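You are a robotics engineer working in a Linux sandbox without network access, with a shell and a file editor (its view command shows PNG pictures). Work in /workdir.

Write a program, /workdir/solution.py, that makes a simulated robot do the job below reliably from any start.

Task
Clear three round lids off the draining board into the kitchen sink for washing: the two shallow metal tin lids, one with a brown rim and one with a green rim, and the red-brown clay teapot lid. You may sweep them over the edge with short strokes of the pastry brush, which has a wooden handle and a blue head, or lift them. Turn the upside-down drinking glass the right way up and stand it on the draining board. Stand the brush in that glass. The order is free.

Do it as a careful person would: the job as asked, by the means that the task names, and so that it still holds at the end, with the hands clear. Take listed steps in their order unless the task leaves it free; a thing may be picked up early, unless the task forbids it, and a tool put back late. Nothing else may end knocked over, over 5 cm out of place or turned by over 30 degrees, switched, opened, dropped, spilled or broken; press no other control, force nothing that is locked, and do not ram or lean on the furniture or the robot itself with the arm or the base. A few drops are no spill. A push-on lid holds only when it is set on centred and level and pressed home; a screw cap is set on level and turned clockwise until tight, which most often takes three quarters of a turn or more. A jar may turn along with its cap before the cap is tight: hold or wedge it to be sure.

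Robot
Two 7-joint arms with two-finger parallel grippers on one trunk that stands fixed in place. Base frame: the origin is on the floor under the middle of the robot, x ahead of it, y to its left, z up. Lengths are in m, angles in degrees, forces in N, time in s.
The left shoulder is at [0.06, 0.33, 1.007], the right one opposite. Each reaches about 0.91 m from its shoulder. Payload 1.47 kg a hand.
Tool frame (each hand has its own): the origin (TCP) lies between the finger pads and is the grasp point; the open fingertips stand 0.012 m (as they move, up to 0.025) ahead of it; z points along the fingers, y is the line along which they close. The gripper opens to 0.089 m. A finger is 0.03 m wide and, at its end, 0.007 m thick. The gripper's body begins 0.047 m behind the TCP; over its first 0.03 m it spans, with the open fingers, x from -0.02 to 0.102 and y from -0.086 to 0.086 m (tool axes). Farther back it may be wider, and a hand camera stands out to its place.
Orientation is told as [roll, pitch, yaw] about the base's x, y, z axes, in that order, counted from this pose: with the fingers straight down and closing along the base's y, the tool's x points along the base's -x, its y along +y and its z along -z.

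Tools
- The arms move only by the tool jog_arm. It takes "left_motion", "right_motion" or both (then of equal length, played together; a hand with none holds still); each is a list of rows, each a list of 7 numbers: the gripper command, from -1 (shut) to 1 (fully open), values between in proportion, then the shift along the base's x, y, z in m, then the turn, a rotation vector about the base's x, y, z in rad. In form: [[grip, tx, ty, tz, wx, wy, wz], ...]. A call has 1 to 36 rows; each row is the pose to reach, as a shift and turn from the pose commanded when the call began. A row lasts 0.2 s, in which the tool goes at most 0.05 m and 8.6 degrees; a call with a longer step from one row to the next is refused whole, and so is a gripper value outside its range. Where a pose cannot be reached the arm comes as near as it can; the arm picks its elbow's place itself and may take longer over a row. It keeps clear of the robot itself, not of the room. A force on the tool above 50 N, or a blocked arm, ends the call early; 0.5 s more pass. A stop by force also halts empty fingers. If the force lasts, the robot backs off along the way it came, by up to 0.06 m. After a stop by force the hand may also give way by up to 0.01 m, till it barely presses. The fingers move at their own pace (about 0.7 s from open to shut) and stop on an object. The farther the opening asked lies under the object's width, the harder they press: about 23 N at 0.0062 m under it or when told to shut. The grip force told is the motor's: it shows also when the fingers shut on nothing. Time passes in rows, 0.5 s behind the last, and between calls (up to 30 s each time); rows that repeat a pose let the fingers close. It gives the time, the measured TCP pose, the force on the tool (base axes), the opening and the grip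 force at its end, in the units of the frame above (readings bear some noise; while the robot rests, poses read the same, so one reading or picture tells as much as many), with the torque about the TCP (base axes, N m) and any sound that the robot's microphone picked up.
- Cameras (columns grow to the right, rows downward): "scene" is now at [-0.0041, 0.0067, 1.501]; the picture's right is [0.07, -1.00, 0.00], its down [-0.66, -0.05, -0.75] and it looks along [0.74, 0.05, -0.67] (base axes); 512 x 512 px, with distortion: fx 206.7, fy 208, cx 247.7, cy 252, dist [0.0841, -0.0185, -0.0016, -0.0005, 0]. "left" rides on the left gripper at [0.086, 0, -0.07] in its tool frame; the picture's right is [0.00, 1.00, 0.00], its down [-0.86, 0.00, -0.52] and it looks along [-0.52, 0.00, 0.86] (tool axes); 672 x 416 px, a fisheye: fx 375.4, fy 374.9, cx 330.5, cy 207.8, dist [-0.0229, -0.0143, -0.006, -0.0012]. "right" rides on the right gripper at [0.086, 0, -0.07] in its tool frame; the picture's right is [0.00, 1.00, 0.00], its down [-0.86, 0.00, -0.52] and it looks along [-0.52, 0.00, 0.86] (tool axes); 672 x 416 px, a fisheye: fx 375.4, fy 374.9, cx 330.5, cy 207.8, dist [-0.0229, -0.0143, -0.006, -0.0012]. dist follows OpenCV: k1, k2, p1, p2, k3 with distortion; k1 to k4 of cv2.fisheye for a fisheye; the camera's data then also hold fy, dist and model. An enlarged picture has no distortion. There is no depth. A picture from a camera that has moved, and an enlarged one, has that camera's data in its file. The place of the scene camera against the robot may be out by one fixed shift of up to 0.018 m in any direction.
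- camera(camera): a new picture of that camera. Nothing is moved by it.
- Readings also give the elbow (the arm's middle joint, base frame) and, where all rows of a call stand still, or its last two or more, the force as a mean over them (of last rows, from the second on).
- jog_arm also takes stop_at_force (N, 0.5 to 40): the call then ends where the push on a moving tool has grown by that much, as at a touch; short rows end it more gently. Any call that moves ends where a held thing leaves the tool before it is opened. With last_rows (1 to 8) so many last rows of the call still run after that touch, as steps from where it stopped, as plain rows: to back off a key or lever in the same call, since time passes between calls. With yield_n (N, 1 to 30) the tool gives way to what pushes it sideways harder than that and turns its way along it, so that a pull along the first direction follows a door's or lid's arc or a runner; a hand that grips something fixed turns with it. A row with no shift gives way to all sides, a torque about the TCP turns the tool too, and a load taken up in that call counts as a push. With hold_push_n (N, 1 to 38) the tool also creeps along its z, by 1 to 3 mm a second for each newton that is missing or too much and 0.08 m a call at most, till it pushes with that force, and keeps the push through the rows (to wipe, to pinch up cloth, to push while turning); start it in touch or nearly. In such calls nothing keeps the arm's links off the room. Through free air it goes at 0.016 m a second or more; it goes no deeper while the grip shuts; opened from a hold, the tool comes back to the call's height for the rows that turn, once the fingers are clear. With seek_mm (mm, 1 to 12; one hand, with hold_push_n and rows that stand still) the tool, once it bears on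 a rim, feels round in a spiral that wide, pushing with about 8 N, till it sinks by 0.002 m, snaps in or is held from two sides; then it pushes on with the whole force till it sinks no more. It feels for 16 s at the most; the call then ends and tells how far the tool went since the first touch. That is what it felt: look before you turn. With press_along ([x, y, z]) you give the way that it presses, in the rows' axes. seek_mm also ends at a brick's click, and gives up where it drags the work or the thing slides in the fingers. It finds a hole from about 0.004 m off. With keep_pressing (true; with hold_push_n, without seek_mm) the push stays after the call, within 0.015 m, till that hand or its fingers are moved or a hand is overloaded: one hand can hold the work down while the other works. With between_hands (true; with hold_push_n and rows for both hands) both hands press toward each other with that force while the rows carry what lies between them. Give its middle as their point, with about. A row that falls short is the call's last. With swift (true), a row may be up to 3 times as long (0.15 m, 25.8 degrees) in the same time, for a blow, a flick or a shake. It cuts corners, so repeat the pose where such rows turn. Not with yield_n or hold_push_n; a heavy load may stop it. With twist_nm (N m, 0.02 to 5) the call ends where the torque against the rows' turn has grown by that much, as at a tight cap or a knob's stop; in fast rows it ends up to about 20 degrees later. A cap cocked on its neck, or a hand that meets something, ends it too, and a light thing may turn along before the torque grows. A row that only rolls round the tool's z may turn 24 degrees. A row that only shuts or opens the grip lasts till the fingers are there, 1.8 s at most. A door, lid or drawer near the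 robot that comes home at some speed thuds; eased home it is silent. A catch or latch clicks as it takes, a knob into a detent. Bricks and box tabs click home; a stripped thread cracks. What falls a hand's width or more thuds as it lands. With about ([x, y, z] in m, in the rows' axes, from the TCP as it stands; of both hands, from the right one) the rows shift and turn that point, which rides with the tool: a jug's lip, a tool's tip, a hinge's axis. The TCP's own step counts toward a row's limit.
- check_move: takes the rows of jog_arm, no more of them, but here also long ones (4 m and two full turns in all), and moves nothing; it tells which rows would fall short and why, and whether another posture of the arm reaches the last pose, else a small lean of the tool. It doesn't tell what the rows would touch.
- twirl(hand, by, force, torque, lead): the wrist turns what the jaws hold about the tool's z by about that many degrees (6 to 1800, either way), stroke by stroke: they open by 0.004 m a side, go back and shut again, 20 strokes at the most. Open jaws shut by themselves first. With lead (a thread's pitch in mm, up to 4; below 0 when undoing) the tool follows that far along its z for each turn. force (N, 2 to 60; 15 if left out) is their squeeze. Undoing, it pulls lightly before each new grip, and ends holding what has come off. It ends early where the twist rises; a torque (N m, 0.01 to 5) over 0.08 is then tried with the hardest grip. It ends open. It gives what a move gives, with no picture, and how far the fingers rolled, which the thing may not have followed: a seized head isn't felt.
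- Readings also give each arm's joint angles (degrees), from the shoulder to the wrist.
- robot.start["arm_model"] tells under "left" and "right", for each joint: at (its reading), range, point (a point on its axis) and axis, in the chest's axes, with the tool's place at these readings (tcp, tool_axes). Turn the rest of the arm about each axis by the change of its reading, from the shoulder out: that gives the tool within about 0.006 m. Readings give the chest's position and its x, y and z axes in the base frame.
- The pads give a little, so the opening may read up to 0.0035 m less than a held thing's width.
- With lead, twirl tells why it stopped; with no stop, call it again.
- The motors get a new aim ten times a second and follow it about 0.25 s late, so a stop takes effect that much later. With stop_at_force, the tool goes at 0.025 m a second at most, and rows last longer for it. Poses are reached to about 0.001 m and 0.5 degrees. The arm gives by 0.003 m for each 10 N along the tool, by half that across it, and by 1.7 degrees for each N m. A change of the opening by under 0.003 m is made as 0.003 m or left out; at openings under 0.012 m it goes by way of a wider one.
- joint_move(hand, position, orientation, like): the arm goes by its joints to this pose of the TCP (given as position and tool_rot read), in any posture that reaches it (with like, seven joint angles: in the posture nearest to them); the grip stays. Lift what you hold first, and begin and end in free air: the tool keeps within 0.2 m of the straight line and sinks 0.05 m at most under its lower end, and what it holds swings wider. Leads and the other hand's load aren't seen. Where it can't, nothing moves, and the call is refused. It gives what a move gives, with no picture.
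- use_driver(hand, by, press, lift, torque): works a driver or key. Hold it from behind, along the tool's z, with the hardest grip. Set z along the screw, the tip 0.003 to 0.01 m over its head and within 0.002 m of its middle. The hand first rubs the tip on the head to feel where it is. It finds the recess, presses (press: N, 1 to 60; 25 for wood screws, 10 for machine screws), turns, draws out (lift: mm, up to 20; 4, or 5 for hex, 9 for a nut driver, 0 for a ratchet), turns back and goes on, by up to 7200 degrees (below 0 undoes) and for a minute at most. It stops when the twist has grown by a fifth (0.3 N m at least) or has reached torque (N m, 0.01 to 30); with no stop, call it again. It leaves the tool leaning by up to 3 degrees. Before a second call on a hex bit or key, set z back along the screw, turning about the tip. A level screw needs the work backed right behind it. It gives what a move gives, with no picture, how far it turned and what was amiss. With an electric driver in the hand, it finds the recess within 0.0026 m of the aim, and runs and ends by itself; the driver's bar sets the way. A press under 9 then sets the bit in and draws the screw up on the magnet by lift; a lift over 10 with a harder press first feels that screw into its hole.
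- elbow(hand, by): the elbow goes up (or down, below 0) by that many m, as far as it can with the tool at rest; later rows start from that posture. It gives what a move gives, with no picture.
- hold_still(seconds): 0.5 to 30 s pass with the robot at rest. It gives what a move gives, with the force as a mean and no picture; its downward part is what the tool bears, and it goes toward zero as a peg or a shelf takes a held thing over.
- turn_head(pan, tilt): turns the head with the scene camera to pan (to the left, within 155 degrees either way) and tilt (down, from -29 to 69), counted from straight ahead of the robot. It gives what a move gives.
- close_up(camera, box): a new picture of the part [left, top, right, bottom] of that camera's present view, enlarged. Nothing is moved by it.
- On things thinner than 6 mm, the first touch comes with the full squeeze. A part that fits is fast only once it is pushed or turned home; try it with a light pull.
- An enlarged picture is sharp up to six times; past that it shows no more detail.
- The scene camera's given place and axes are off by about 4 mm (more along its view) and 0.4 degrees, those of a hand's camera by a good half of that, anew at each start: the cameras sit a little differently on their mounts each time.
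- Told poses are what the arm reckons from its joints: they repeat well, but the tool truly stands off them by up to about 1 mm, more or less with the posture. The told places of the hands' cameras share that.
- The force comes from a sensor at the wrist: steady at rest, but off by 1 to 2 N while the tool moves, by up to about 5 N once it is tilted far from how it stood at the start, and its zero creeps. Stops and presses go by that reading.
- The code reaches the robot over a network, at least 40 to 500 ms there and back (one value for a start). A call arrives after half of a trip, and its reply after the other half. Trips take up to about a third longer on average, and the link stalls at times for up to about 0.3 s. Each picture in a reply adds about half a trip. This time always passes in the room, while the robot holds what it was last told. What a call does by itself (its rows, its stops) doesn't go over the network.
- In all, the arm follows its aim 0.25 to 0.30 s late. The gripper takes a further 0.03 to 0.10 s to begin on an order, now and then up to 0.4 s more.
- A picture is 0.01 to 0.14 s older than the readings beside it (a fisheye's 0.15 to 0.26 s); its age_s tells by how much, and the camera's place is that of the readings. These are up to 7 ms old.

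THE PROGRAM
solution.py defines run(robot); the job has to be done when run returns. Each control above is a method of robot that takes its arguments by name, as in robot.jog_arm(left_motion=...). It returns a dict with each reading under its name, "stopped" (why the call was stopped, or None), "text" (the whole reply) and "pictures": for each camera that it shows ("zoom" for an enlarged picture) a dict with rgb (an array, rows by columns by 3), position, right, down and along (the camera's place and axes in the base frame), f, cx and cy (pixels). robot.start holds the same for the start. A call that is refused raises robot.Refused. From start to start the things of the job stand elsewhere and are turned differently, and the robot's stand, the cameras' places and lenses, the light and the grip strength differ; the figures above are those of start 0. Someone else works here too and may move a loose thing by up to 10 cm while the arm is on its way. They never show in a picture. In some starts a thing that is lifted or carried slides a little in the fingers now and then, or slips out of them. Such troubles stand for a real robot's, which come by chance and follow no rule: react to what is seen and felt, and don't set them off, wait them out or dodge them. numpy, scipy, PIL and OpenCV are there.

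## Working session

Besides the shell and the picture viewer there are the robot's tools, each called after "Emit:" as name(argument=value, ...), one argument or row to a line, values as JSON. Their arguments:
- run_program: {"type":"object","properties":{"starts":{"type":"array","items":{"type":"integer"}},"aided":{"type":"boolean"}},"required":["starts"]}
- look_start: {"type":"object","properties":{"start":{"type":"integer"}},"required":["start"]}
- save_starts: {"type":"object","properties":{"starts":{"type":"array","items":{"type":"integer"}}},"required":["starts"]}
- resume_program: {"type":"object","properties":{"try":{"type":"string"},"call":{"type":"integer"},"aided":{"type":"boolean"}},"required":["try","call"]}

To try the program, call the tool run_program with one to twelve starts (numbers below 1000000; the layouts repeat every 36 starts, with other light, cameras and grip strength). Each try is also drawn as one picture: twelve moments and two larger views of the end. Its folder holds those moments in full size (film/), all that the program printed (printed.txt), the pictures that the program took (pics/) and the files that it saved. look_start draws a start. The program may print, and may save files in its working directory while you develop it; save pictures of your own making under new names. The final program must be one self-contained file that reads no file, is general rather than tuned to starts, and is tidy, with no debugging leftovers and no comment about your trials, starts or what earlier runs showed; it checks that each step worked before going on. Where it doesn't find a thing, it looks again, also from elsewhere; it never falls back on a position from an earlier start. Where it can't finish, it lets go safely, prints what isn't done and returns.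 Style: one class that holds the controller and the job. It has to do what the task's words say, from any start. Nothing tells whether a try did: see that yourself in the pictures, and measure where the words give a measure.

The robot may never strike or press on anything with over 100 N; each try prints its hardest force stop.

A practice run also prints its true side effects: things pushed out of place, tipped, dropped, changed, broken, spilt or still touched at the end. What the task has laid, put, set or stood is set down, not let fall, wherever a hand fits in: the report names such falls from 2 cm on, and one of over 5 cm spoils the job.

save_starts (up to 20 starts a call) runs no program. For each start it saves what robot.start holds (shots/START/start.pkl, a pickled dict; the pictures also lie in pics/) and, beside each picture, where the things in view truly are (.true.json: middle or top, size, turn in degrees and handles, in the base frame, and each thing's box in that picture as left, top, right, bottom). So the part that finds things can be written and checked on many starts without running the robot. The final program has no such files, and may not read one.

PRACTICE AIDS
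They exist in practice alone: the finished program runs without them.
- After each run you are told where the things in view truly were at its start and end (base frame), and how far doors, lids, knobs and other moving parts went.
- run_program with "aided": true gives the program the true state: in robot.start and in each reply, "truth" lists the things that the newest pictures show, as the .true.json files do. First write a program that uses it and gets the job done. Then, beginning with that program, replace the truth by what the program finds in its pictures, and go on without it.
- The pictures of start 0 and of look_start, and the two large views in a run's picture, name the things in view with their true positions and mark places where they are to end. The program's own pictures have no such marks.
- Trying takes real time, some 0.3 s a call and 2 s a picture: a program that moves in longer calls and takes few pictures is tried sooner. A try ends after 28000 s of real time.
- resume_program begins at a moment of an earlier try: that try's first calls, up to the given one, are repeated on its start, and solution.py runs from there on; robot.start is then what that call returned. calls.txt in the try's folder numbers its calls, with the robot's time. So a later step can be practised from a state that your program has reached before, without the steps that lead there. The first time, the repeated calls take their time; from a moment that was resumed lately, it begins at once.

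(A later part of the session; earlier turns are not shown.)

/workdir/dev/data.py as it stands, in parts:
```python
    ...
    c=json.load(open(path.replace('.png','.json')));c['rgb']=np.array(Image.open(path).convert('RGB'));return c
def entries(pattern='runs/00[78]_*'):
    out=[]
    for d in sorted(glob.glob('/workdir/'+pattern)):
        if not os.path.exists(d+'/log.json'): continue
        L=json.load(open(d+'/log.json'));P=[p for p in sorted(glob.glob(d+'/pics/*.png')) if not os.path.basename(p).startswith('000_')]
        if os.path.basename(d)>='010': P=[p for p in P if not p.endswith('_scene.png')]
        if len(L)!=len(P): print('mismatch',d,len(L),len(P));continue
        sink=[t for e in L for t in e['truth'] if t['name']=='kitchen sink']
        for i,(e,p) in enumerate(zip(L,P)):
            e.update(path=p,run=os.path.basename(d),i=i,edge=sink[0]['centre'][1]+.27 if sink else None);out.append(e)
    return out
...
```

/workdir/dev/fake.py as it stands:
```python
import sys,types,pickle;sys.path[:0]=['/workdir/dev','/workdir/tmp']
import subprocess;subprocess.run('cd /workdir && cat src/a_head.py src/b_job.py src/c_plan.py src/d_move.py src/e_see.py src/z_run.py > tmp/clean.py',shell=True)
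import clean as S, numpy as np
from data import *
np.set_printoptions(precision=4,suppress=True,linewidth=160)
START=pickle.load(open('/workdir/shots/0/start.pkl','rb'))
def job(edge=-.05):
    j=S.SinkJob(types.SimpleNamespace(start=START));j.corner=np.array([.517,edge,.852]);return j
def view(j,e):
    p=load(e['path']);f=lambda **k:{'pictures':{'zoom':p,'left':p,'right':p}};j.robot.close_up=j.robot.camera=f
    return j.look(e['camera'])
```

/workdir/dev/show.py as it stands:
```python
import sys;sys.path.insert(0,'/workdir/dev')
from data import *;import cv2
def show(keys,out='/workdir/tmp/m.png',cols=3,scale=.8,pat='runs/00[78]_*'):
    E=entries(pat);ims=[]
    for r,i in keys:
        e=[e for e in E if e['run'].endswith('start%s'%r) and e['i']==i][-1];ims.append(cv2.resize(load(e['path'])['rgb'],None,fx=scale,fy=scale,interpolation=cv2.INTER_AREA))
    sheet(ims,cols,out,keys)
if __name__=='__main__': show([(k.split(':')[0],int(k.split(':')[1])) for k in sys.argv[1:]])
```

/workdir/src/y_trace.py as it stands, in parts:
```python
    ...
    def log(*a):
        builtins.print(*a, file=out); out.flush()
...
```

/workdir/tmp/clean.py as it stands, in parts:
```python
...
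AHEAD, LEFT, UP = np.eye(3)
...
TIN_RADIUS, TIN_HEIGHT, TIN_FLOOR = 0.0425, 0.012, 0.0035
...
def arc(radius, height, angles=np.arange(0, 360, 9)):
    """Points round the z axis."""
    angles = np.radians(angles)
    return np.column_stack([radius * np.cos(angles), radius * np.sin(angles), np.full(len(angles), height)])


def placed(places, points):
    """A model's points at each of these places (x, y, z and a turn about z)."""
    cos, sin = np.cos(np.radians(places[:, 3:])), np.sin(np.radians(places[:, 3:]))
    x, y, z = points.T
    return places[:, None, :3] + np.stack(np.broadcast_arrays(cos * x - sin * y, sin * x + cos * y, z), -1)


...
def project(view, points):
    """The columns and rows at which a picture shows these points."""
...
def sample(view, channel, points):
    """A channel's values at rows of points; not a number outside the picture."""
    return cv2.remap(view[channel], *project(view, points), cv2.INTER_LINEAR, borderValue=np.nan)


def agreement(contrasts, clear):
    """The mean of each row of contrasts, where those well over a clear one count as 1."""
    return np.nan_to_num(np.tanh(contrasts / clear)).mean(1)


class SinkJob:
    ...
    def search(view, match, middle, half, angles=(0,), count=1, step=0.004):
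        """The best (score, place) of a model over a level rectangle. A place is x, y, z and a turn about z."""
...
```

```bash
cd /workdir && for s in 41 45 42 47; do echo == $s; grep -E "see [0-9]+ (left|right)|plan_|Starting" runs/015_start$s/trace.txt | cut -c1-130 | sed 's/, 0.852\], \[0.0\]//g; s/napp.*//' | head -38; done
```

```text
== 41
   see 3 left teapot [([0.758, 0.061, 0.86)]
   see 3 left tin [([0.589, 0.049, 0.63)]
   see 3 left tin [([0.623, 0.224, 0.66)]
plan_lid tin [0.5882 0.0506 0.852 ] right lean 0 final True 
   see 5 right tin [([0.59, 0.052, 0.83)]
plan_lid tin [0.5902 0.0516 0.852 ] right lean 0 final True 
   see 6 right tin [([0.719, -0.389, 0.683], [0.0], 0.59)]
plan_lid teapot [0.7582 0.0591 0.852 ] left lean 20 final False 
   see 8 left teapot [([0.76, 0.059, 0.85)]
plan_lid teapot [0.7596 0.0591 0.852 ] left lean 20 final False 
Starting again from a new look: the left hand did not get there (stopped in row 3 (left hand): the held thing left the tool; the c
plan_lid teapot [0.7591 0.0551 0.852 ] left lean 20 final False 
   see 10 left teapot []
Starting again from a new look: the teapot lid is not seen from close by.
plan_lid tin [0.6232 0.2236 0.852 ] right lean 20 final True 
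   see 12 right tin [([0.621, 0.225, 0.82)]
plan_lid tin [0.6212 0.2246 0.852 ] right lean 20 final True 
   see 13 right tin [([0.623, 0.225, 0.67)]
plan_lid tin [0.6227 0.2246 0.852 ] left lean 0 final False 
   see 14 left tin [([0.624, 0.222, 0.75)]
plan_lid tin [0.6237 0.2221 0.852 ] right lean 20 final True 
   see 15 right tin [([0.621, 0.224, 0.7)]
plan_lid tin [0.6212 0.2241 0.852 ] right lean 20 final True 
Starting again from a new look: the tin lid does not stay in one place.
plan_lid tin [0.6236 0.224  0.852 ] left lean 0 final False 
   see 17 left tin [([0.624, 0.223, 0.8)]
plan_lid tin [0.6242 0.2225 0.852 ] right lean 20 final True 
   see 18 right tin [([0.621, 0.225, 0.8)]
plan_lid tin [0.6212 0.225  0.852 ] right lean 20 final True 
   see 19 right tin [([0.623, 0.225, 0.63)]
plan_lid tin [0.6232 0.2245 0.852 ] left lean 0 final False 
   see 20 left tin [([0.624, 0.222, 0.78)]
plan_lid tin [0.6241 0.222  0.852 ] right lean 20 final True 
Starting again from a new look: the tin lid does not stay in one place.
plan_glass glass [0.8326 0.2571 0.852 ] left lean None final True 
   see 22 left glass [([0.827, 0.256, 0.852], [-0.0, -0.0, -1.0], 0.81)]
plan_glass glass [0.8274 0.2556 0.852 ] left lean None final True 
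   see 24 right tin [([0.723, -0.387, 0.683], [0.0], 0.8)]
== 45
   see 3 left teapot [([0.756, 0.002, 0.91)]
   see 3 left tin [([0.566, 0.007, 0.54)]
   see 3 left tin [([0.668, 0.176, 0.66)]
plan_lid tin [0.5647 0.0089 0.852 ] right lean 0 final True 
   see 5 right tin [([0.573, 0.006, 0.63)]
plan_lid tin [0.5727 0.0064 0.852 ] right lean 0 final True 
   see 6 right tin [([0.725, -0.438, 0.683], [0.0], 0.65)]
plan_lid teapot [0.7562 0.0004 0.852 ] right lean 20 final True 
   see 8 right teapot [([0.759, -0.004, 0.87)]
plan_lid teapot [ 0.7587 -0.0041  0.852 ] right lean 20 final True 
   see 9 right teapot [([0.725, -0.321, 0.683], [0.0], 0.88)]
plan_lid tin [0.6687 0.1764 0.852 ] left lean 0 final False 
   see 11 left tin [([0.668, 0.174, 0.82)]
plan_lid tin [0.6682 0.1739 0.852 ] right lean 20 final True 
   see 12 right tin [([0.671, 0.173, 0.7)]
plan_lid tin [0.6712 0.1729 0.852 ] left lean 0 final False 
   see 13 left tin [([0.669, 0.173, 0.79)]
plan_lid tin [0.6687 0.1729 0.852 ] right lean 20 final True 
   see 14 right tin [([0.671, 0.173, 0.77)]
plan_lid tin [0.6711 0.1734 0.852 ] left lean 0 final False 
Starting again from a new look: the tin lid does not stay in one place.
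plan_lid tin [0.6691 0.1769 0.852 ] left lean 0 final False 
   see 16 left tin [([0.668, 0.174, 0.84)]
plan_lid tin [0.6681 0.1739 0.852 ] right lean 20 final True 
   see 17 right tin [([0.671, 0.173, 0.7)]
plan_lid tin [0.6711 0.1734 0.852 ] left lean 0 final False 
   see 18 left tin [([0.669, 0.172, 0.79)]
plan_lid tin [0.6691 0.1724 0.852 ] right lean 20 final True 
   see 19 right tin [([0.671, 0.174, 0.76)]
plan_lid tin [0.6711 0.1738 0.852 ] left lean 0 final False 
Starting again from a new look: the tin lid does not stay in one place.
plan_glass glass [0.8377 0.2149 0.852 ] left lean None final True 
   see 21 left glass [([0.827, 0.212, 0.852], [-0.0, -0.0, -1.0], 0.81)]
plan_glass glass [0.8274 0.2121 0.852 ] left lean None final True 
plan_lid tin [0.6687 0.1764 0.852 ] left lean 0 final False 
   see 23 left tin [([0.669, 0.174, 0.93)]
plan_lid tin [0.6686 0.1739 0.852 ] left lean 0 final False 
plan_lid tin [0.6191 0.1579 0.852 ] right lean 20 final True 
== 42
   see 3 left teapot [([0.683, 0.01, 0.94)]
   see 3 left tin [([0.561, 0.151, 0.61)]
   see 3 left tin [([0.564, -0.01, 0.61)]
plan_lid tin [ 0.5657 -0.01    0.852 ] right lean 0 final True 
   see 5 right tin [([0.568, -0.006, 0.47)]
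plan_lid tin [ 0.5682 -0.006   0.852 ] right lean 0 final True 
   see 6 right tin [([0.726, -0.443, 0.683], [0.0], 0.71)]
plan_lid teapot [0.6822 0.01   0.852 ] right lean 10 final True 
   see 8 right teapot [([0.685, 0.014, 0.67)]
plan_lid teapot [0.6852 0.014  0.852 ] right lean 10 final True 
Starting again from a new look: the right hand missed the teapot lid.
plan_lid tin [0.5607 0.1515 0.852 ] right lean 0 final True 
   see 10 right tin []
Starting again from a new look: the tin lid is not seen from close by.
plan_lid teapot [0.7437 0.0495 0.852 ] left lean 20 final False 
   see 12 left teapot [([0.746, 0.05, 0.84)]
plan_lid teapot [0.7457 0.05   0.852 ] left lean 20 final False 
plan_lid teapot [0.6202 0.037  0.852 ] right lean 0 final True 
   see 14 right teapot [([0.623, 0.041, 0.6)]
plan_lid teapot [0.6232 0.0415 0.852 ] right lean 0 final True 
   see 15 right teapot [([0.725, -0.323, 0.683], [0.0], 0.54)]
plan_lid tin [0.5607 0.1515 0.852 ] right lean 0 final True 
   see 17 right tin []
Starting again from a new look: the tin lid is not seen from close by.
plan_lid tin [0.5607 0.1515 0.852 ] right lean 0 final True 
   see 19 right tin [([0.564, 0.153, 0.41)]
plan_lid tin [0.5637 0.153  0.852 ] right lean 0 final True 
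   see 20 right tin [([0.726, -0.208, 0.683], [0.0], 0.77)]
plan_glass glass [0.8342 0.2055 0.852 ] left lean None final True 
   see 22 left glass [([0.826, 0.206, 0.852], [-0.0, -0.0, -1.0], 0.76)]
plan_glass glass [0.8262 0.2055 0.852 ] left lean None final True 
plan_brush brush [0.6609 0.2015 0.852 ] left lean 0 final False 
   see 24 left brush []
Starting again from a new look: the brush is not seen from close by.
plan_brush brush [0.6611 0.1997 0.852 ] left lean 0 final False 
   see 26 left brush []
Starting again from a new look: the brush is not seen from close by.
plan_brush brush [0.6608 0.2002 0.852 ] left lean 0 final False 
== 47
   see 3 left teapot [([0.707, -0.009, 0.94)]
   see 3 left tin [([0.56, 0.179, 0.39)]
   see 3 left tin [([0.581, -0.008, 0.53)]
plan_lid tin [ 0.5816 -0.0084  0.852 ] right lean 0 final True 
   see 5 right tin [([0.574, -0.009, 0.91)]
plan_lid tin [ 0.5741 -0.0088  0.852 ] right lean 0 final True 
   see 6 right tin [([0.726, -0.438, 0.683], [0.0], 0.62)]
plan_lid teapot [ 0.7052 -0.0099  0.852 ] right lean 10 final True 
   see 8 right teapot [([0.7, -0.009, 0.8)]
plan_lid teapot [ 0.6996 -0.0094  0.852 ] right lean 10 final True 
Starting again from a new look: the right hand missed the teapot lid.
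plan_lid teapot [0.6831 0.0526 0.852 ] right lean 10 final True 
   see 10 right teapot [([0.676, 0.052, 0.78)]
plan_lid teapot [0.6761 0.0521 0.852 ] right lean 10 final True 
   see 11 right teapot [([0.726, -0.321, 0.683], [0.0], 0.84)]
plan_lid tin [0.5616 0.1806 0.852 ] right lean 0 final True 
   see 13 right tin []
Starting again from a new look: the tin lid is not seen from close by.
plan_lid tin [0.5621 0.1806 0.852 ] right lean 0 final True 
   see 15 right tin []
Starting again from a new look: the tin lid is not seen from close by.
plan_glass glass [0.8432 0.2106 0.852 ] left lean None final True 
   see 17 left glass [([0.83, 0.209, 0.852], [-0.0, -0.0, -1.0], 0.75)]
plan_glass glass [0.8302 0.2089 0.852 ] left lean None final True 
   see 18 left glass [([0.836, 0.209, 0.852], [-0.0, -0.0, -1.0], 0.68)]
plan_glass glass [0.8364 0.2094 0.852 ] left lean None final True 
   see 19 left glass [([0.829, 0.209, 0.852], [-0.0, -0.0, -1.0], 0.72)]
plan_glass glass [0.8291 0.2091 0.852 ] left lean None final True 
plan_lid tin [0.5621 0.1806 0.852 ] right lean 12 final True 
   see 21 right tin [([0.553, 0.176, 0.6)]
plan_lid tin [0.5526 0.1762 0.852 ] right lean 12 final True 
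   see 22 right tin [([0.725, -0.205, 0.683], [0.0], 0.7)]
plan_brush brush [0.7004 0.1957 0.852 ] left lean 0 final False 
   see 24 left brush [([0.699, 0.192, 0.852], [-0.6, 0.8, 0.0], 0.79)]
plan_brush brush [0.6993 0.1924 0.852 ] left lean 0 final False 
plan_brush brush [0.6624 0.2794 0.852 ] left lean 0 final True 
   see 26 left brush [([0.65, 0.28, 0.852], [-1.0, -0.01, 0.0], 0.71)]
plan_brush brush [0.6496 0.2799 0.852 ] left lean 0 final True 
```

```bash
cd /workdir && python3 -c "
import sys;sys.path.insert(0,'dev')
from show import *
show([('42',10),('47',13),('42',24),('41',10),('42',5),('45',5)],cols=2,scale=1,pat='runs/015_*')"
```

```text
(no output)
```

View /workdir/tmp/m.png

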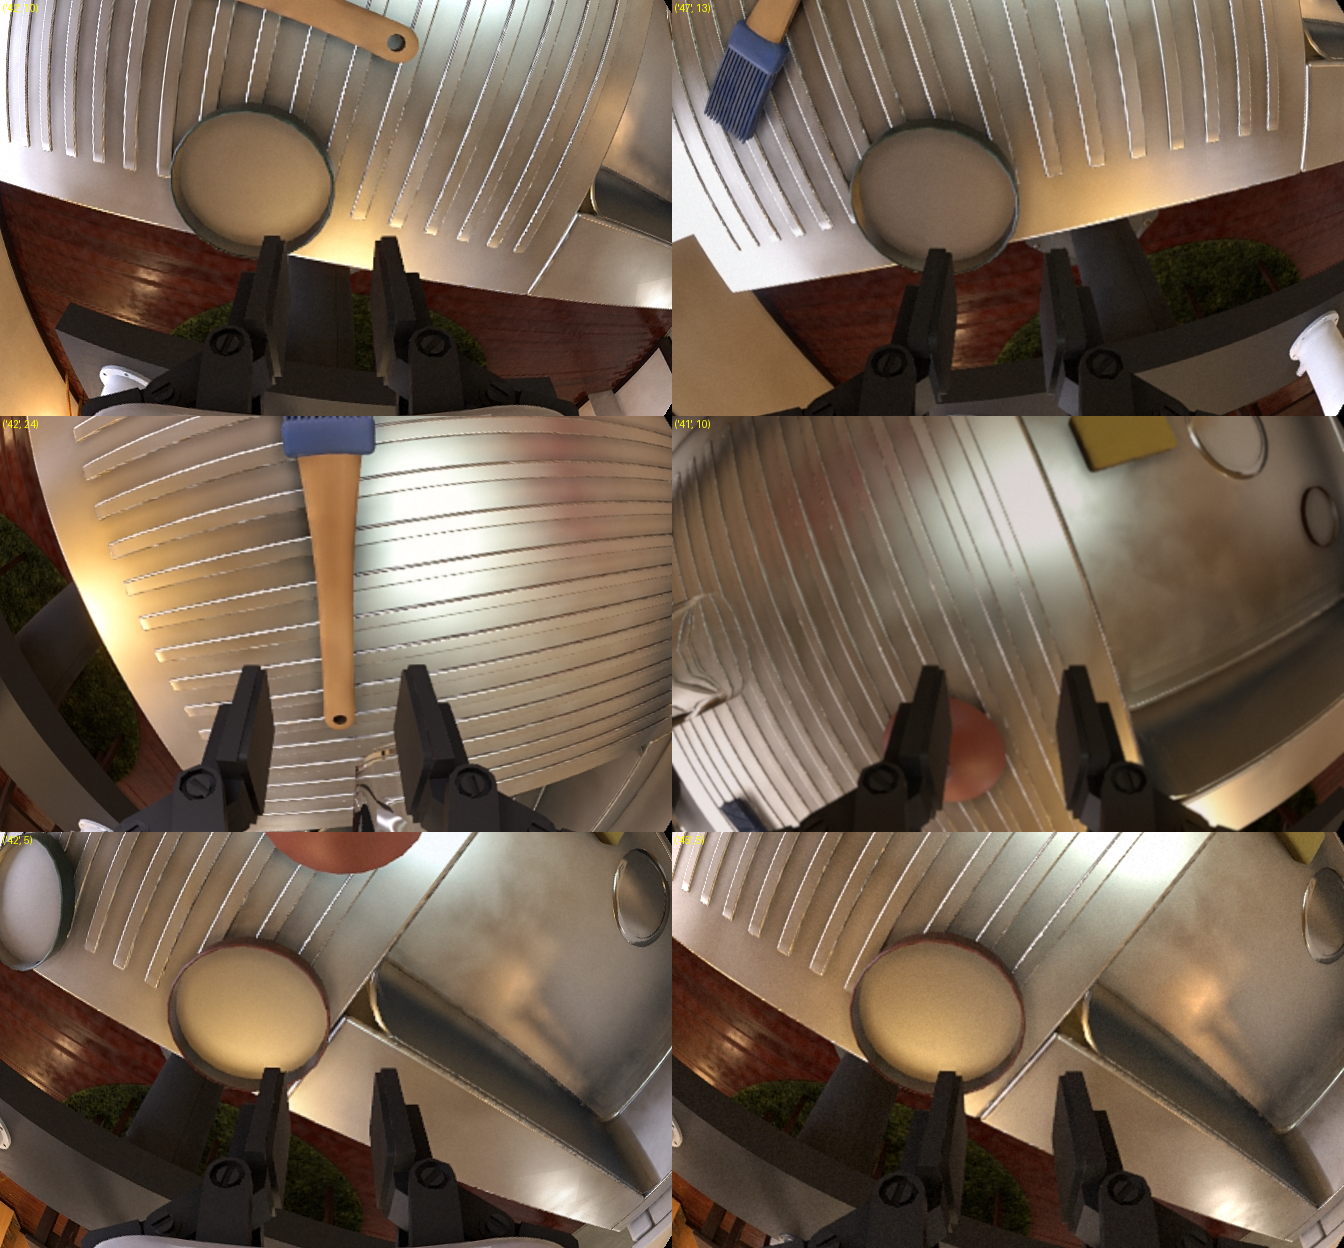

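```bash
cd /workdir && mkdir -p keep && cat > dev/keep.sh <<'E'
#!/bin/sh
cd /workdir
for d in runs/*; do b=$(basename $d); if [ -f $d/log.json ] && [ -d $d/pics ] && [ ! -d keep/$b ]; then mkdir -p keep/$b; cp $d/log.json keep/$b/; cp -r $d/pics keep/$b/shots; fi; done; du -sh keep
E
chmod +x dev/keep.sh && dev/keep.sh && python3 - <<'E'
s=open('/workdir/dev/data.py').read()
s=s.replace("def entries(pattern='runs/00[78]_*'):","def entries(pattern='keep/*'):").replace("glob.glob(d+'/pics/*.png')","glob.glob(d+'/pics/*.png') or glob.glob(d+'/shots/*.png')")
open('/workdir/dev/data.py','w').write(s)
E
cat > dev/evtin.py <<'E'
import sys;sys.path.insert(0,'/workdir/dev')
from fake import *
from clean import *
from multiprocessing import Pool
def parts(view, places):
    wall = placed(places, arc(TIN_RADIUS - 0.0013, TIN_HEIGHT / 2))
    outward = (wall - places[:, None, :3]) * (1, 1, 0) / TIN_RADIUS
    rise = np.sign(np.sum(outward * (view["position"] - wall), -1, keepdims=True)) * TIN_HEIGHT / 2 * UP
    outside = sample(view, "light", wall + 0.005 * outward - rise)
    inside = sample(view, "light", wall - 0.005 * outward + np.maximum(rise, TIN_FLOOR - TIN_HEIGHT / 2))
    return outside, inside, sample(view, "light", wall)
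def m0(v,p):
    o,i,w=parts(v,p);return agreement(np.minimum(o,i)-w,.15)
def m1(v,p):
    o,i,w=parts(v,p);return agreement(np.maximum(np.minimum(o,i)-w,0),.15)
def m2(v,p):
    o,i,w=parts(v,p);return agreement(np.sort(np.nan_to_num(np.minimum(o,i)-w),1)[:,10:],.15)
def m3(v,p):
    o,i,w=parts(v,p);c=np.nan_to_num(np.tanh((np.minimum(o,i)-w)/.15))
    s=np.cumsum(np.hstack([c,c]),1);return (s[:,28:68]-s[:,:40]).max(1)/28
def m4(v,p):
    o,i,w=parts(v,p);return (agreement(np.minimum(o,i)-w,.15)+agreement(i-w,.15))/2
M=[m0,m1,m2,m3,m4]
def one(e):
    T=[t for t in e['truth'] if 'tin lid' in t['name']]
    j=job(e['edge']);j.scene_error=np.array(e['error']);v=view(j,e);out=[]
    for lvl,mid,half in ((.852,(.757,e['edge']+.213),(.215,.223)),(.683,(.775,e['edge']-.27),(.156,.242))):
        if lvl<.8 and e['camera']!='right': continue
        allT=[t for t in T if abs(t['centre'][2]-lvl)<.03]
        for k,m in enumerate(M):
            for s,p in j.search(v,m,np.array([*mid,lvl]),half,count=3):
                d=min([np.linalg.norm(p[:2]-t['centre'][:2]) for t in allT],default=1)
                if d<.015:
                    u,w=project(v,p[None,:3]+arc(.0425,.006));vis=np.mean((u>0)&(u<v['rgb'].shape[1])&(w>0)&(w<v['rgb'].shape[0]))
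                    if vis>.95: out.append((k,v['close'],lvl,1,float(s),d,e['run'][-2:],e['i']))
                elif d>.05: out.append((k,v['close'],lvl,0,float(s),d,e['run'][-2:],e['i']))
    return out
E=[e for e in entries() if e['i']>1 and e['edge'] is not None and (e['camera']!='scene' or e['i']%3==1)]
with Pool() as p: R=sum(p.map(one,E),[])
for k in range(len(M)):
    for close,lvl in ((False,.852),(True,.852),(True,.683)):
        pos=sorted((round(r[4],2),r[6],r[7]) for r in R if r[:4]==(k,close,lvl,1));neg=sorted(((round(r[4],2),r[6],r[7]) for r in R if r[:4]==(k,close,lvl,0)),reverse=True)
        print(k,close,lvl,len(pos),pos[:4],'|',neg[:3],'err',round(np.mean([r[5] for r in R if r[:4]==(k,close,lvl,1)])*1e3,1))
E
time python3 dev/evtin.py
```

```text
74M	keep
0 False 0.852 22 [(0.76, '45', 4), (0.76, '45', 7), (0.77, '43', 10), (0.77, '45', 10)] | [(0.33, '41', 16), (0.32, '41', 7), (0.31, '42', 13)] err 4.4
0 True 0.852 53 [(0.23, '47', 15), (0.25, '42', 8), (0.3, '47', 13), (0.33, '42', 10)] | [(0.43, '41', 3), (0.41, '45', 3), (0.37, '42', 3)] err 3.3
0 True 0.683 31 [(0.27, '45', 9), (0.36, '47', 11), (0.42, '42', 15), (0.5, '43', 9)] | [(0.23, '43', 13), (0.23, '41', 39), (0.22, '42', 14)] err 4.7
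1 False 0.852 22 [(0.78, '45', 4), (0.78, '45', 7), (0.79, '45', 10), (0.79, '45', 22)] | [(0.57, '41', 16), (0.56, '42', 7), (0.56, '41', 7)] err 4.4
1 True 0.852 54 [(0.5, '42', 14), (0.51, '42', 8), (0.52, '47', 15), (0.56, '47', 13)] | [(0.55, '45', 3), (0.55, '42', 8), (0.55, '41', 22)] err 3.4
1 True 0.683 32 [(0.44, '45', 9), (0.56, '42', 20), (0.56, '47', 11), (0.61, '42', 15)] | [(0.38, '47', 6), (0.38, '45', 9), (0.38, '41', 27)] err 4.7
2 False 0.852 22 [(0.94, '45', 4), (0.94, '45', 7), (0.94, '45', 10), (0.95, '45', 22)] | [(0.72, '41', 16), (0.72, '41', 7), (0.71, '41', 4)] err 4.2
2 True 0.852 54 [(0.52, '42', 14), (0.62, '47', 15), (0.66, '42', 8), (0.72, '47', 13)] | [(0.73, '45', 3), (0.71, '42', 8), (0.7, '41', 3)] err 3.4
2 True 0.683 32 [(0.59, '45', 9), (0.73, '47', 11), (0.75, '42', 20), (0.78, '42', 15)] | [(0.49, '41', 39), (0.49, '41', 27), (0.48, '41', 45)] err 4.8
3 False 0.852 22 [(0.94, '45', 4), (0.94, '45', 7), (0.94, '45', 10), (0.95, '45', 22)] | [(0.67, '41', 16), (0.66, '41', 7), (0.65, '41', 4)] err 4.3
3 True 0.852 54 [(0.45, '42', 14), (0.64, '42', 8), (0.64, '42', 10), (0.65, '47', 15)] | [(0.7, '43', 16), (0.69, '45', 3), (0.68, '42', 3)] err 3.5
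3 True 0.683 32 [(0.5, '45', 9), (0.64, '47', 11), (0.79, '43', 14), (0.8, '42', 20)] | [(0.45, '45', 9), (0.41, '43', 9), (0.41, '41', 27)] err 4.5
4 False 0.852 22 [(0.78, '45', 4), (0.79, '43', 4), (0.79, '43', 10), (0.79, '45', 7)] | [(0.47, '42', 7), (0.46, '42', 13), (0.45, '42', 16)] err 4.2
4 True 0.852 54 [(0.32, '42', 14), (0.36, '42', 8), (0.46, '47', 15), (0.52, '42', 10)] | [(0.55, '41', 3), (0.54, '45', 3), (0.53, '42', 3)] err 3.4
4 True 0.683 32 [(0.32, '45', 9), (0.48, '47', 11), (0.52, '42', 20), (0.53, '42', 15)] | [(0.42, '41', 45), (0.42, '41', 39), (0.42, '41', 27)] err 5.2
real	0m48.552s
user	1m19.560s
sys	0m12.443s
```

```bash
cd /workdir && grep -B14 -A10 "head is not seen" runs/012_start45/trace.txt | cut -c1-170; grep -B3 -A8 "missed the brush" runs/015_start43/trace.txt | cut -c1-150; grep -h "held pastry" runs/015_start4[357]/trace.txt | awk '{print $6,$7,$8,$9,$10,$11}' | head -40 | tr '\n' ';'; grep -h tip_in_hand runs/01[25]*/trace.txt | cut -c1-90
```

```text
   247.9 l n4 [0.58, 0.2997, 0.9451] [-0.2, -27.7, 0.4] F[-0.6, 0.2, 0.0] T[0.01, -0.05, -0.01] w0.0416 q[-74, -16, 78, 134, 32, 24, 161]   
   see 19 left brush [([0.641, 0.289, 0.852], [1.0, -0.01, 0.0], 0.83)]
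plan_brush brush [0.6405 0.2888 0.852 ] left lean 15 final True napp 1 nway 5 0.4s
   250.4 l n3 [0.5794, 0.2882, 0.9091] [0.2, -15.4, -0.9] F[-0.2, 0.0, 0.0] T[0.02, -0.02, 0.01] w0.0416 q[-99, -22, 100, 126, 33, 39, 161]   
   253.8 l n12 [0.579, 0.2898, 0.8787] [0.1, -15.0, -0.7] F[-0.7, -0.3, 0.7] T[0.06, -0.02, 0.01] w0.0416 q[-105, -24, 108, 126, 38, 36, 158] stopped in row 12 (left hand
   254.7 l n1 [0.5793, 0.2883, 0.8818] [0.1, -15.0, -0.6] F[-0.2, -0.3, 0.2] T[0.07, -0.01, 0.01] w0.0416 q[-104, -24, 107, 126, 38, 36, 158]   
   256.1 l n2 [0.5793, 0.2885, 0.8818] [0.1, -15.0, -0.4] F[-0.2, -0.1, 0.4] T[0.06, -0.01, 0.02] w0.0175 q[-104, -24, 107, 126, 38, 36, 158]   
   257.5 l n3 [0.5793, 0.289, 0.9286] [-0.4, -14.9, -0.3] F[-0.2, -0.1, -0.7] T[0.03, 0.01, 0.0] w0.0175 q[-95, -22, 96, 124, 32, 43, 162]   
   259.2 l n4 [0.5795, 0.2897, 0.9987] [0.1, -15.0, -0.4] F[-0.3, -0.1, -0.3] T[0.04, 0.0, 0.01] w0.0175 q[-85, -22, 82, 117, 28, 53, 164]   
   267.1 l n36 [0.639, 0.2157, 1.0749] [53.7, 51.0, -96.4] F[-0.5, 0.1, -0.4] T[0.07, 0.04, -0.04] w0.0175 q[-74, -45, 80, 130, -23, 3, 106]   
   271.6 l n18 [0.6592, 0.1891, 1.1014] [-0.3, 74.8, 179.5] F[-0.3, 0.0, -0.6] T[0.07, 0.02, 0.0] w0.0175 q[-89, -50, 78, 128, -43, -35, 84]   
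   273.2 l n4 [0.6296, 0.1293, 1.1416] [-0.3, 75.3, 179.9] F[0.1, 0.0, -0.3] T[0.07, 0.09, -0.03] w0.0175 q[-71, -43, 71, 127, -49, -19, 86]   
   274.7 l n3 [0.6297, 0.0881, 1.1401] [-0.2, 74.8, 179.8] F[-0.4, 0.1, -0.3] T[0.06, 0.06, -0.02] w0.0175 q[-69, -41, 75, 124, -48, -12, 86]   
   see 20 scene glass [([0.656, 0.089, 0.852], [0.0, 0.0, 1.0], 0.89)]
Starting again from a new look: the brush's head is not seen under the hand.
   276.1 l n1 [0.6298, 0.0896, 1.1424] [-0.2, 74.9, 179.7] F[-0.2, -0.1, -0.7] T[0.07, 0.01, 0.01] w0.0175 q[-69, -41, 74, 123, -48, -12, 86]   
   277.3 l n2 [0.6283, 0.128, 1.141] [-0.5, 75.3, 179.4] F[-0.3, 0.1, -0.6] T[0.07, 0.02, -0.03] w0.0175 q[-72, -44, 70, 127, -52, -20, 89]   
   278.8 l n4 [0.6599, 0.1895, 1.1003] [0.9, 75.1, -179.0] F[-0.3, -0.3, -0.5] T[0.08, 0.03, 0.05] w0.0175 q[-89, -51, 78, 128, -43, -36, 86]   
   286.8 l n36 [0.6001, 0.2631, 1.026] [30.8, -3.8, -39.6] F[-0.3, -0.1, -0.1] T[0.04, 0.03, 0.0] w0.0175 q[-82, -31, 86, 115, 9, 48, 146]   
   291.2 l n18 [0.5795, 0.2889, 0.9996] [0.0, -15.2, -0.8] F[-0.6, -0.3, -0.3] T[0.06, -0.03, 0.01] w0.0172 q[-86, -25, 81, 117, 31, 54, 162]   
   292.8 l n4 [0.5791, 0.2891, 0.9285] [0.0, -15.1, -0.3] F[-0.7, 0.1, -0.4] T[0.02, -0.04, 0.0] w0.0172 q[-94, -25, 94, 124, 36, 44, 159]   
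   297.2 l n34 [0.5798, 0.29, 0.8818] [0.0, -15.2, -0.3] F[-0.8, -0.2, 1.0] T[0.0, -0.06, -0.01] w0.0172 q[-103, -27, 105, 126, 42, 38, 155] stopped in row 18 (left hand)
   298.6 l n2 [0.5788, 0.2892, 0.8817] [0.0, -15.2, -0.3] F[-0.3, 0.0, 0.2] T[0.02, -0.02, 0.01] w0.0424 q[-102, -27, 104, 126, 42, 38, 155]   
   300.4 l n5 [0.5797, 0.2898, 0.99] [0.0, -14.9, -0.3] F[-0.3, -0.4, -0.1] T[0.08, -0.03, 0.02] w0.0424 q[-87, -26, 83, 118, 33, 54, 161]   
   301.9 l n3 [0.5294, 0.2927, 1.0503] [-0.1, -15.2, -0.3] F[-0.4, 0.0, -0.4] T[0.02, -0.06, -0.01] w0.0424 q[-69, -33, 60, 120, 34, 65, 159]   
   225.4 l n2 [0.6609, 0.3531, 0.8791] [0.1, 0.0, 170.5] F[0.2, 0.4, -0.1] T[-0.05, 0.05, 0.01] w0.0 q[4, 30, -8, 91, 5, 59, -15]   
   226.8 l n2 [0.6609, 0.353, 0.8791] [0.1, 0.0, 170.6] F[0.3, 0.3, -0.2] T[-0.04, 0.06, 0.01] w0.0416 q[4, 30, -8, 91, 5, 59, -15]   
        held pastry brush in tool [-0.033  0.084  0.021] tilt 0 grip 0.1
Starting again from a new look: the left hand missed the brush.
   228.3 l n5 [0.6617, 0.3531, 0.9884] [0.1, 0.1, 170.6] F[0.1, 0.2, -0.4] T[-0.04, 0.01, 0.0] w0.0416 q[4, 26, -8, 79, 4, 75, -14]   
   229.7 l n3 [0.6107, 0.3511, 1.0492] [0.1, 0.1, 170.6] F[0.2, 0.3, 0.2] T[-0.04, 0.03, 0.01] w0.0416 q[5, 15, -8, 85, 2, 80, -13]   
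   see 19 scene teapot []
   see 19 scene tin []
   see 19 scene glass [([0.66, 0.127, 0.852], [0.0, 0.0, 1.0], 0.89)]
   see 19 scene brush [([0.624, 0.275, 0.852], [-0.97, 0.24, 0.0], 0.75)]
plan_brush brush [0.6238 0.2747 0.852 ] left lean 0 final True napp 1 nway 5 0.0s
   235.4 l n13 [0.6774, 0.2607, 0.9407] [-0.3, 0.1, 165.9] F[0.3, 0.4, 0.0] T[-0.06, 0.05, 0.01] w0.0416 q[-2, 32, 12, 79, -7, 70, -4]   
[-0.033 0.084 0.021] tilt 0 grip;[-0.061 -0.001 0.022] tilt 1 grip;[-0.062 0. 0.021] tilt 0 grip;[-0.061 -0.001 0.022] tilt 91 grip;[-0.062 -0. 0.022] tilt 91 grip;[-0.062 0. 0.022] tilt 91 grip;[-0.061 0. 0.022] tilt 91 grip;[-0.061 0. 0.022] tilt 90 grip;[-0.061 0. 0.022] tilt 76 grip;[-0.072 0.003 0.037] tilt 60 grip;[-0.028 -0.001 0.021] tilt 1 grip;[-0.027 -0.001 0.021] tilt 1 grip;[-0.027 0.001 0.022] tilt 0 grip;[-0.027 0.001 0.022] tilt 0 grip;[-0.028 0. 0.021] tilt 0 grip;[-0.028 0. 0.022] tilt 0 grip;[-0.053 0.001 0.02 ] tilt 1;[-0.052 0. 0.02 ] tilt 1;[-0.054 0.001 0.021] tilt 90 grip;[-0.053 0. 0.02 ] tilt 90;[-0.053 0. 0.02 ] tilt 90;[-0.053 0.001 0.021] tilt 90 grip;[-0.053 0.001 0.02 ] tilt 90;[-0.053 0. 0.02 ] tilt 75;[-0.062 0. 0.034] tilt 60 grip;[-0.036 0.001 0.021] tilt 1 grip;[-0.037 0.001 0.022] tilt 0 grip;[-0.037 0.001 0.022] tilt 0 grip;[-0.037 0. 0.021] tilt 0 grip;[-0.037 0. 0.021] tilt 0 grip;[-0.056 0.001 0.022] tilt 0 grip;[-0.057 0.001 0.022] tilt 1 grip;[-0.057 0.001 0.022] tilt 90 grip;[-0.057 0.001 0.021] tilt 90 grip;[-0.057 0.001 0.021] tilt 90 grip;[-0.057 0.001 0.021] tilt 90 grip;[-0.057 0.001 0.022] tilt 90 grip;[-0.057 0. 0.022] tilt 76 grip;[-0.067 0.002 0.033] tilt 60 grip;   tip_in_hand [-0.1509  0.      0.0301] (array([-0.158 ,  0.    ,  0.0183]),) [-0.0154 -0
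   tip_in_hand [-0.1584  0.      0.025 ] (array([-0.158 ,  0.    ,  0.0183]),) [-0.0004 -0
   tip_in_hand [-0.1532  0.      0.0178] (array([-0.158 ,  0.    ,  0.0183]),) [-0.0047  0
   tip_in_hand [-0.1583  0.      0.0265] (array([-0.158 ,  0.    ,  0.0183]),) [-0.0075  0
   tip_in_hand [-0.1511 -0.      0.0175] (array([-0.158 , -0.    ,  0.0183]),) [-0.0075  0
   tip_in_hand [-0.1553  0.      0.0157] (array([-0.158 ,  0.    ,  0.0183]),) [-0.0052  0
   tip_in_hand [-0.1357 -0.      0.0967] (array([-0.1388, -0.    ,  0.0993]),) [-0.0095  0
   tip_in_hand [-0.1535 -0.      0.0172] (array([-0.158 , -0.    ,  0.0183]),) [0.0044 0.0
   tip_in_hand [-0.1578  0.      0.0199] (array([-0.158 ,  0.    ,  0.0183]),) [ 0.0135  0
   tip_in_hand [-0.1604 -0.      0.0248] (array([-0.158 , -0.    ,  0.0183]),) [-0.0013 -0
   tip_in_hand [-0.1549 -0.      0.0152] (array([-0.158 , -0.    ,  0.0183]),) [-0.0127  0
   tip_in_hand [-0.1541 -0.      0.0211] (array([-0.158 , -0.    ,  0.0183]),) [ 0.0137  0
```

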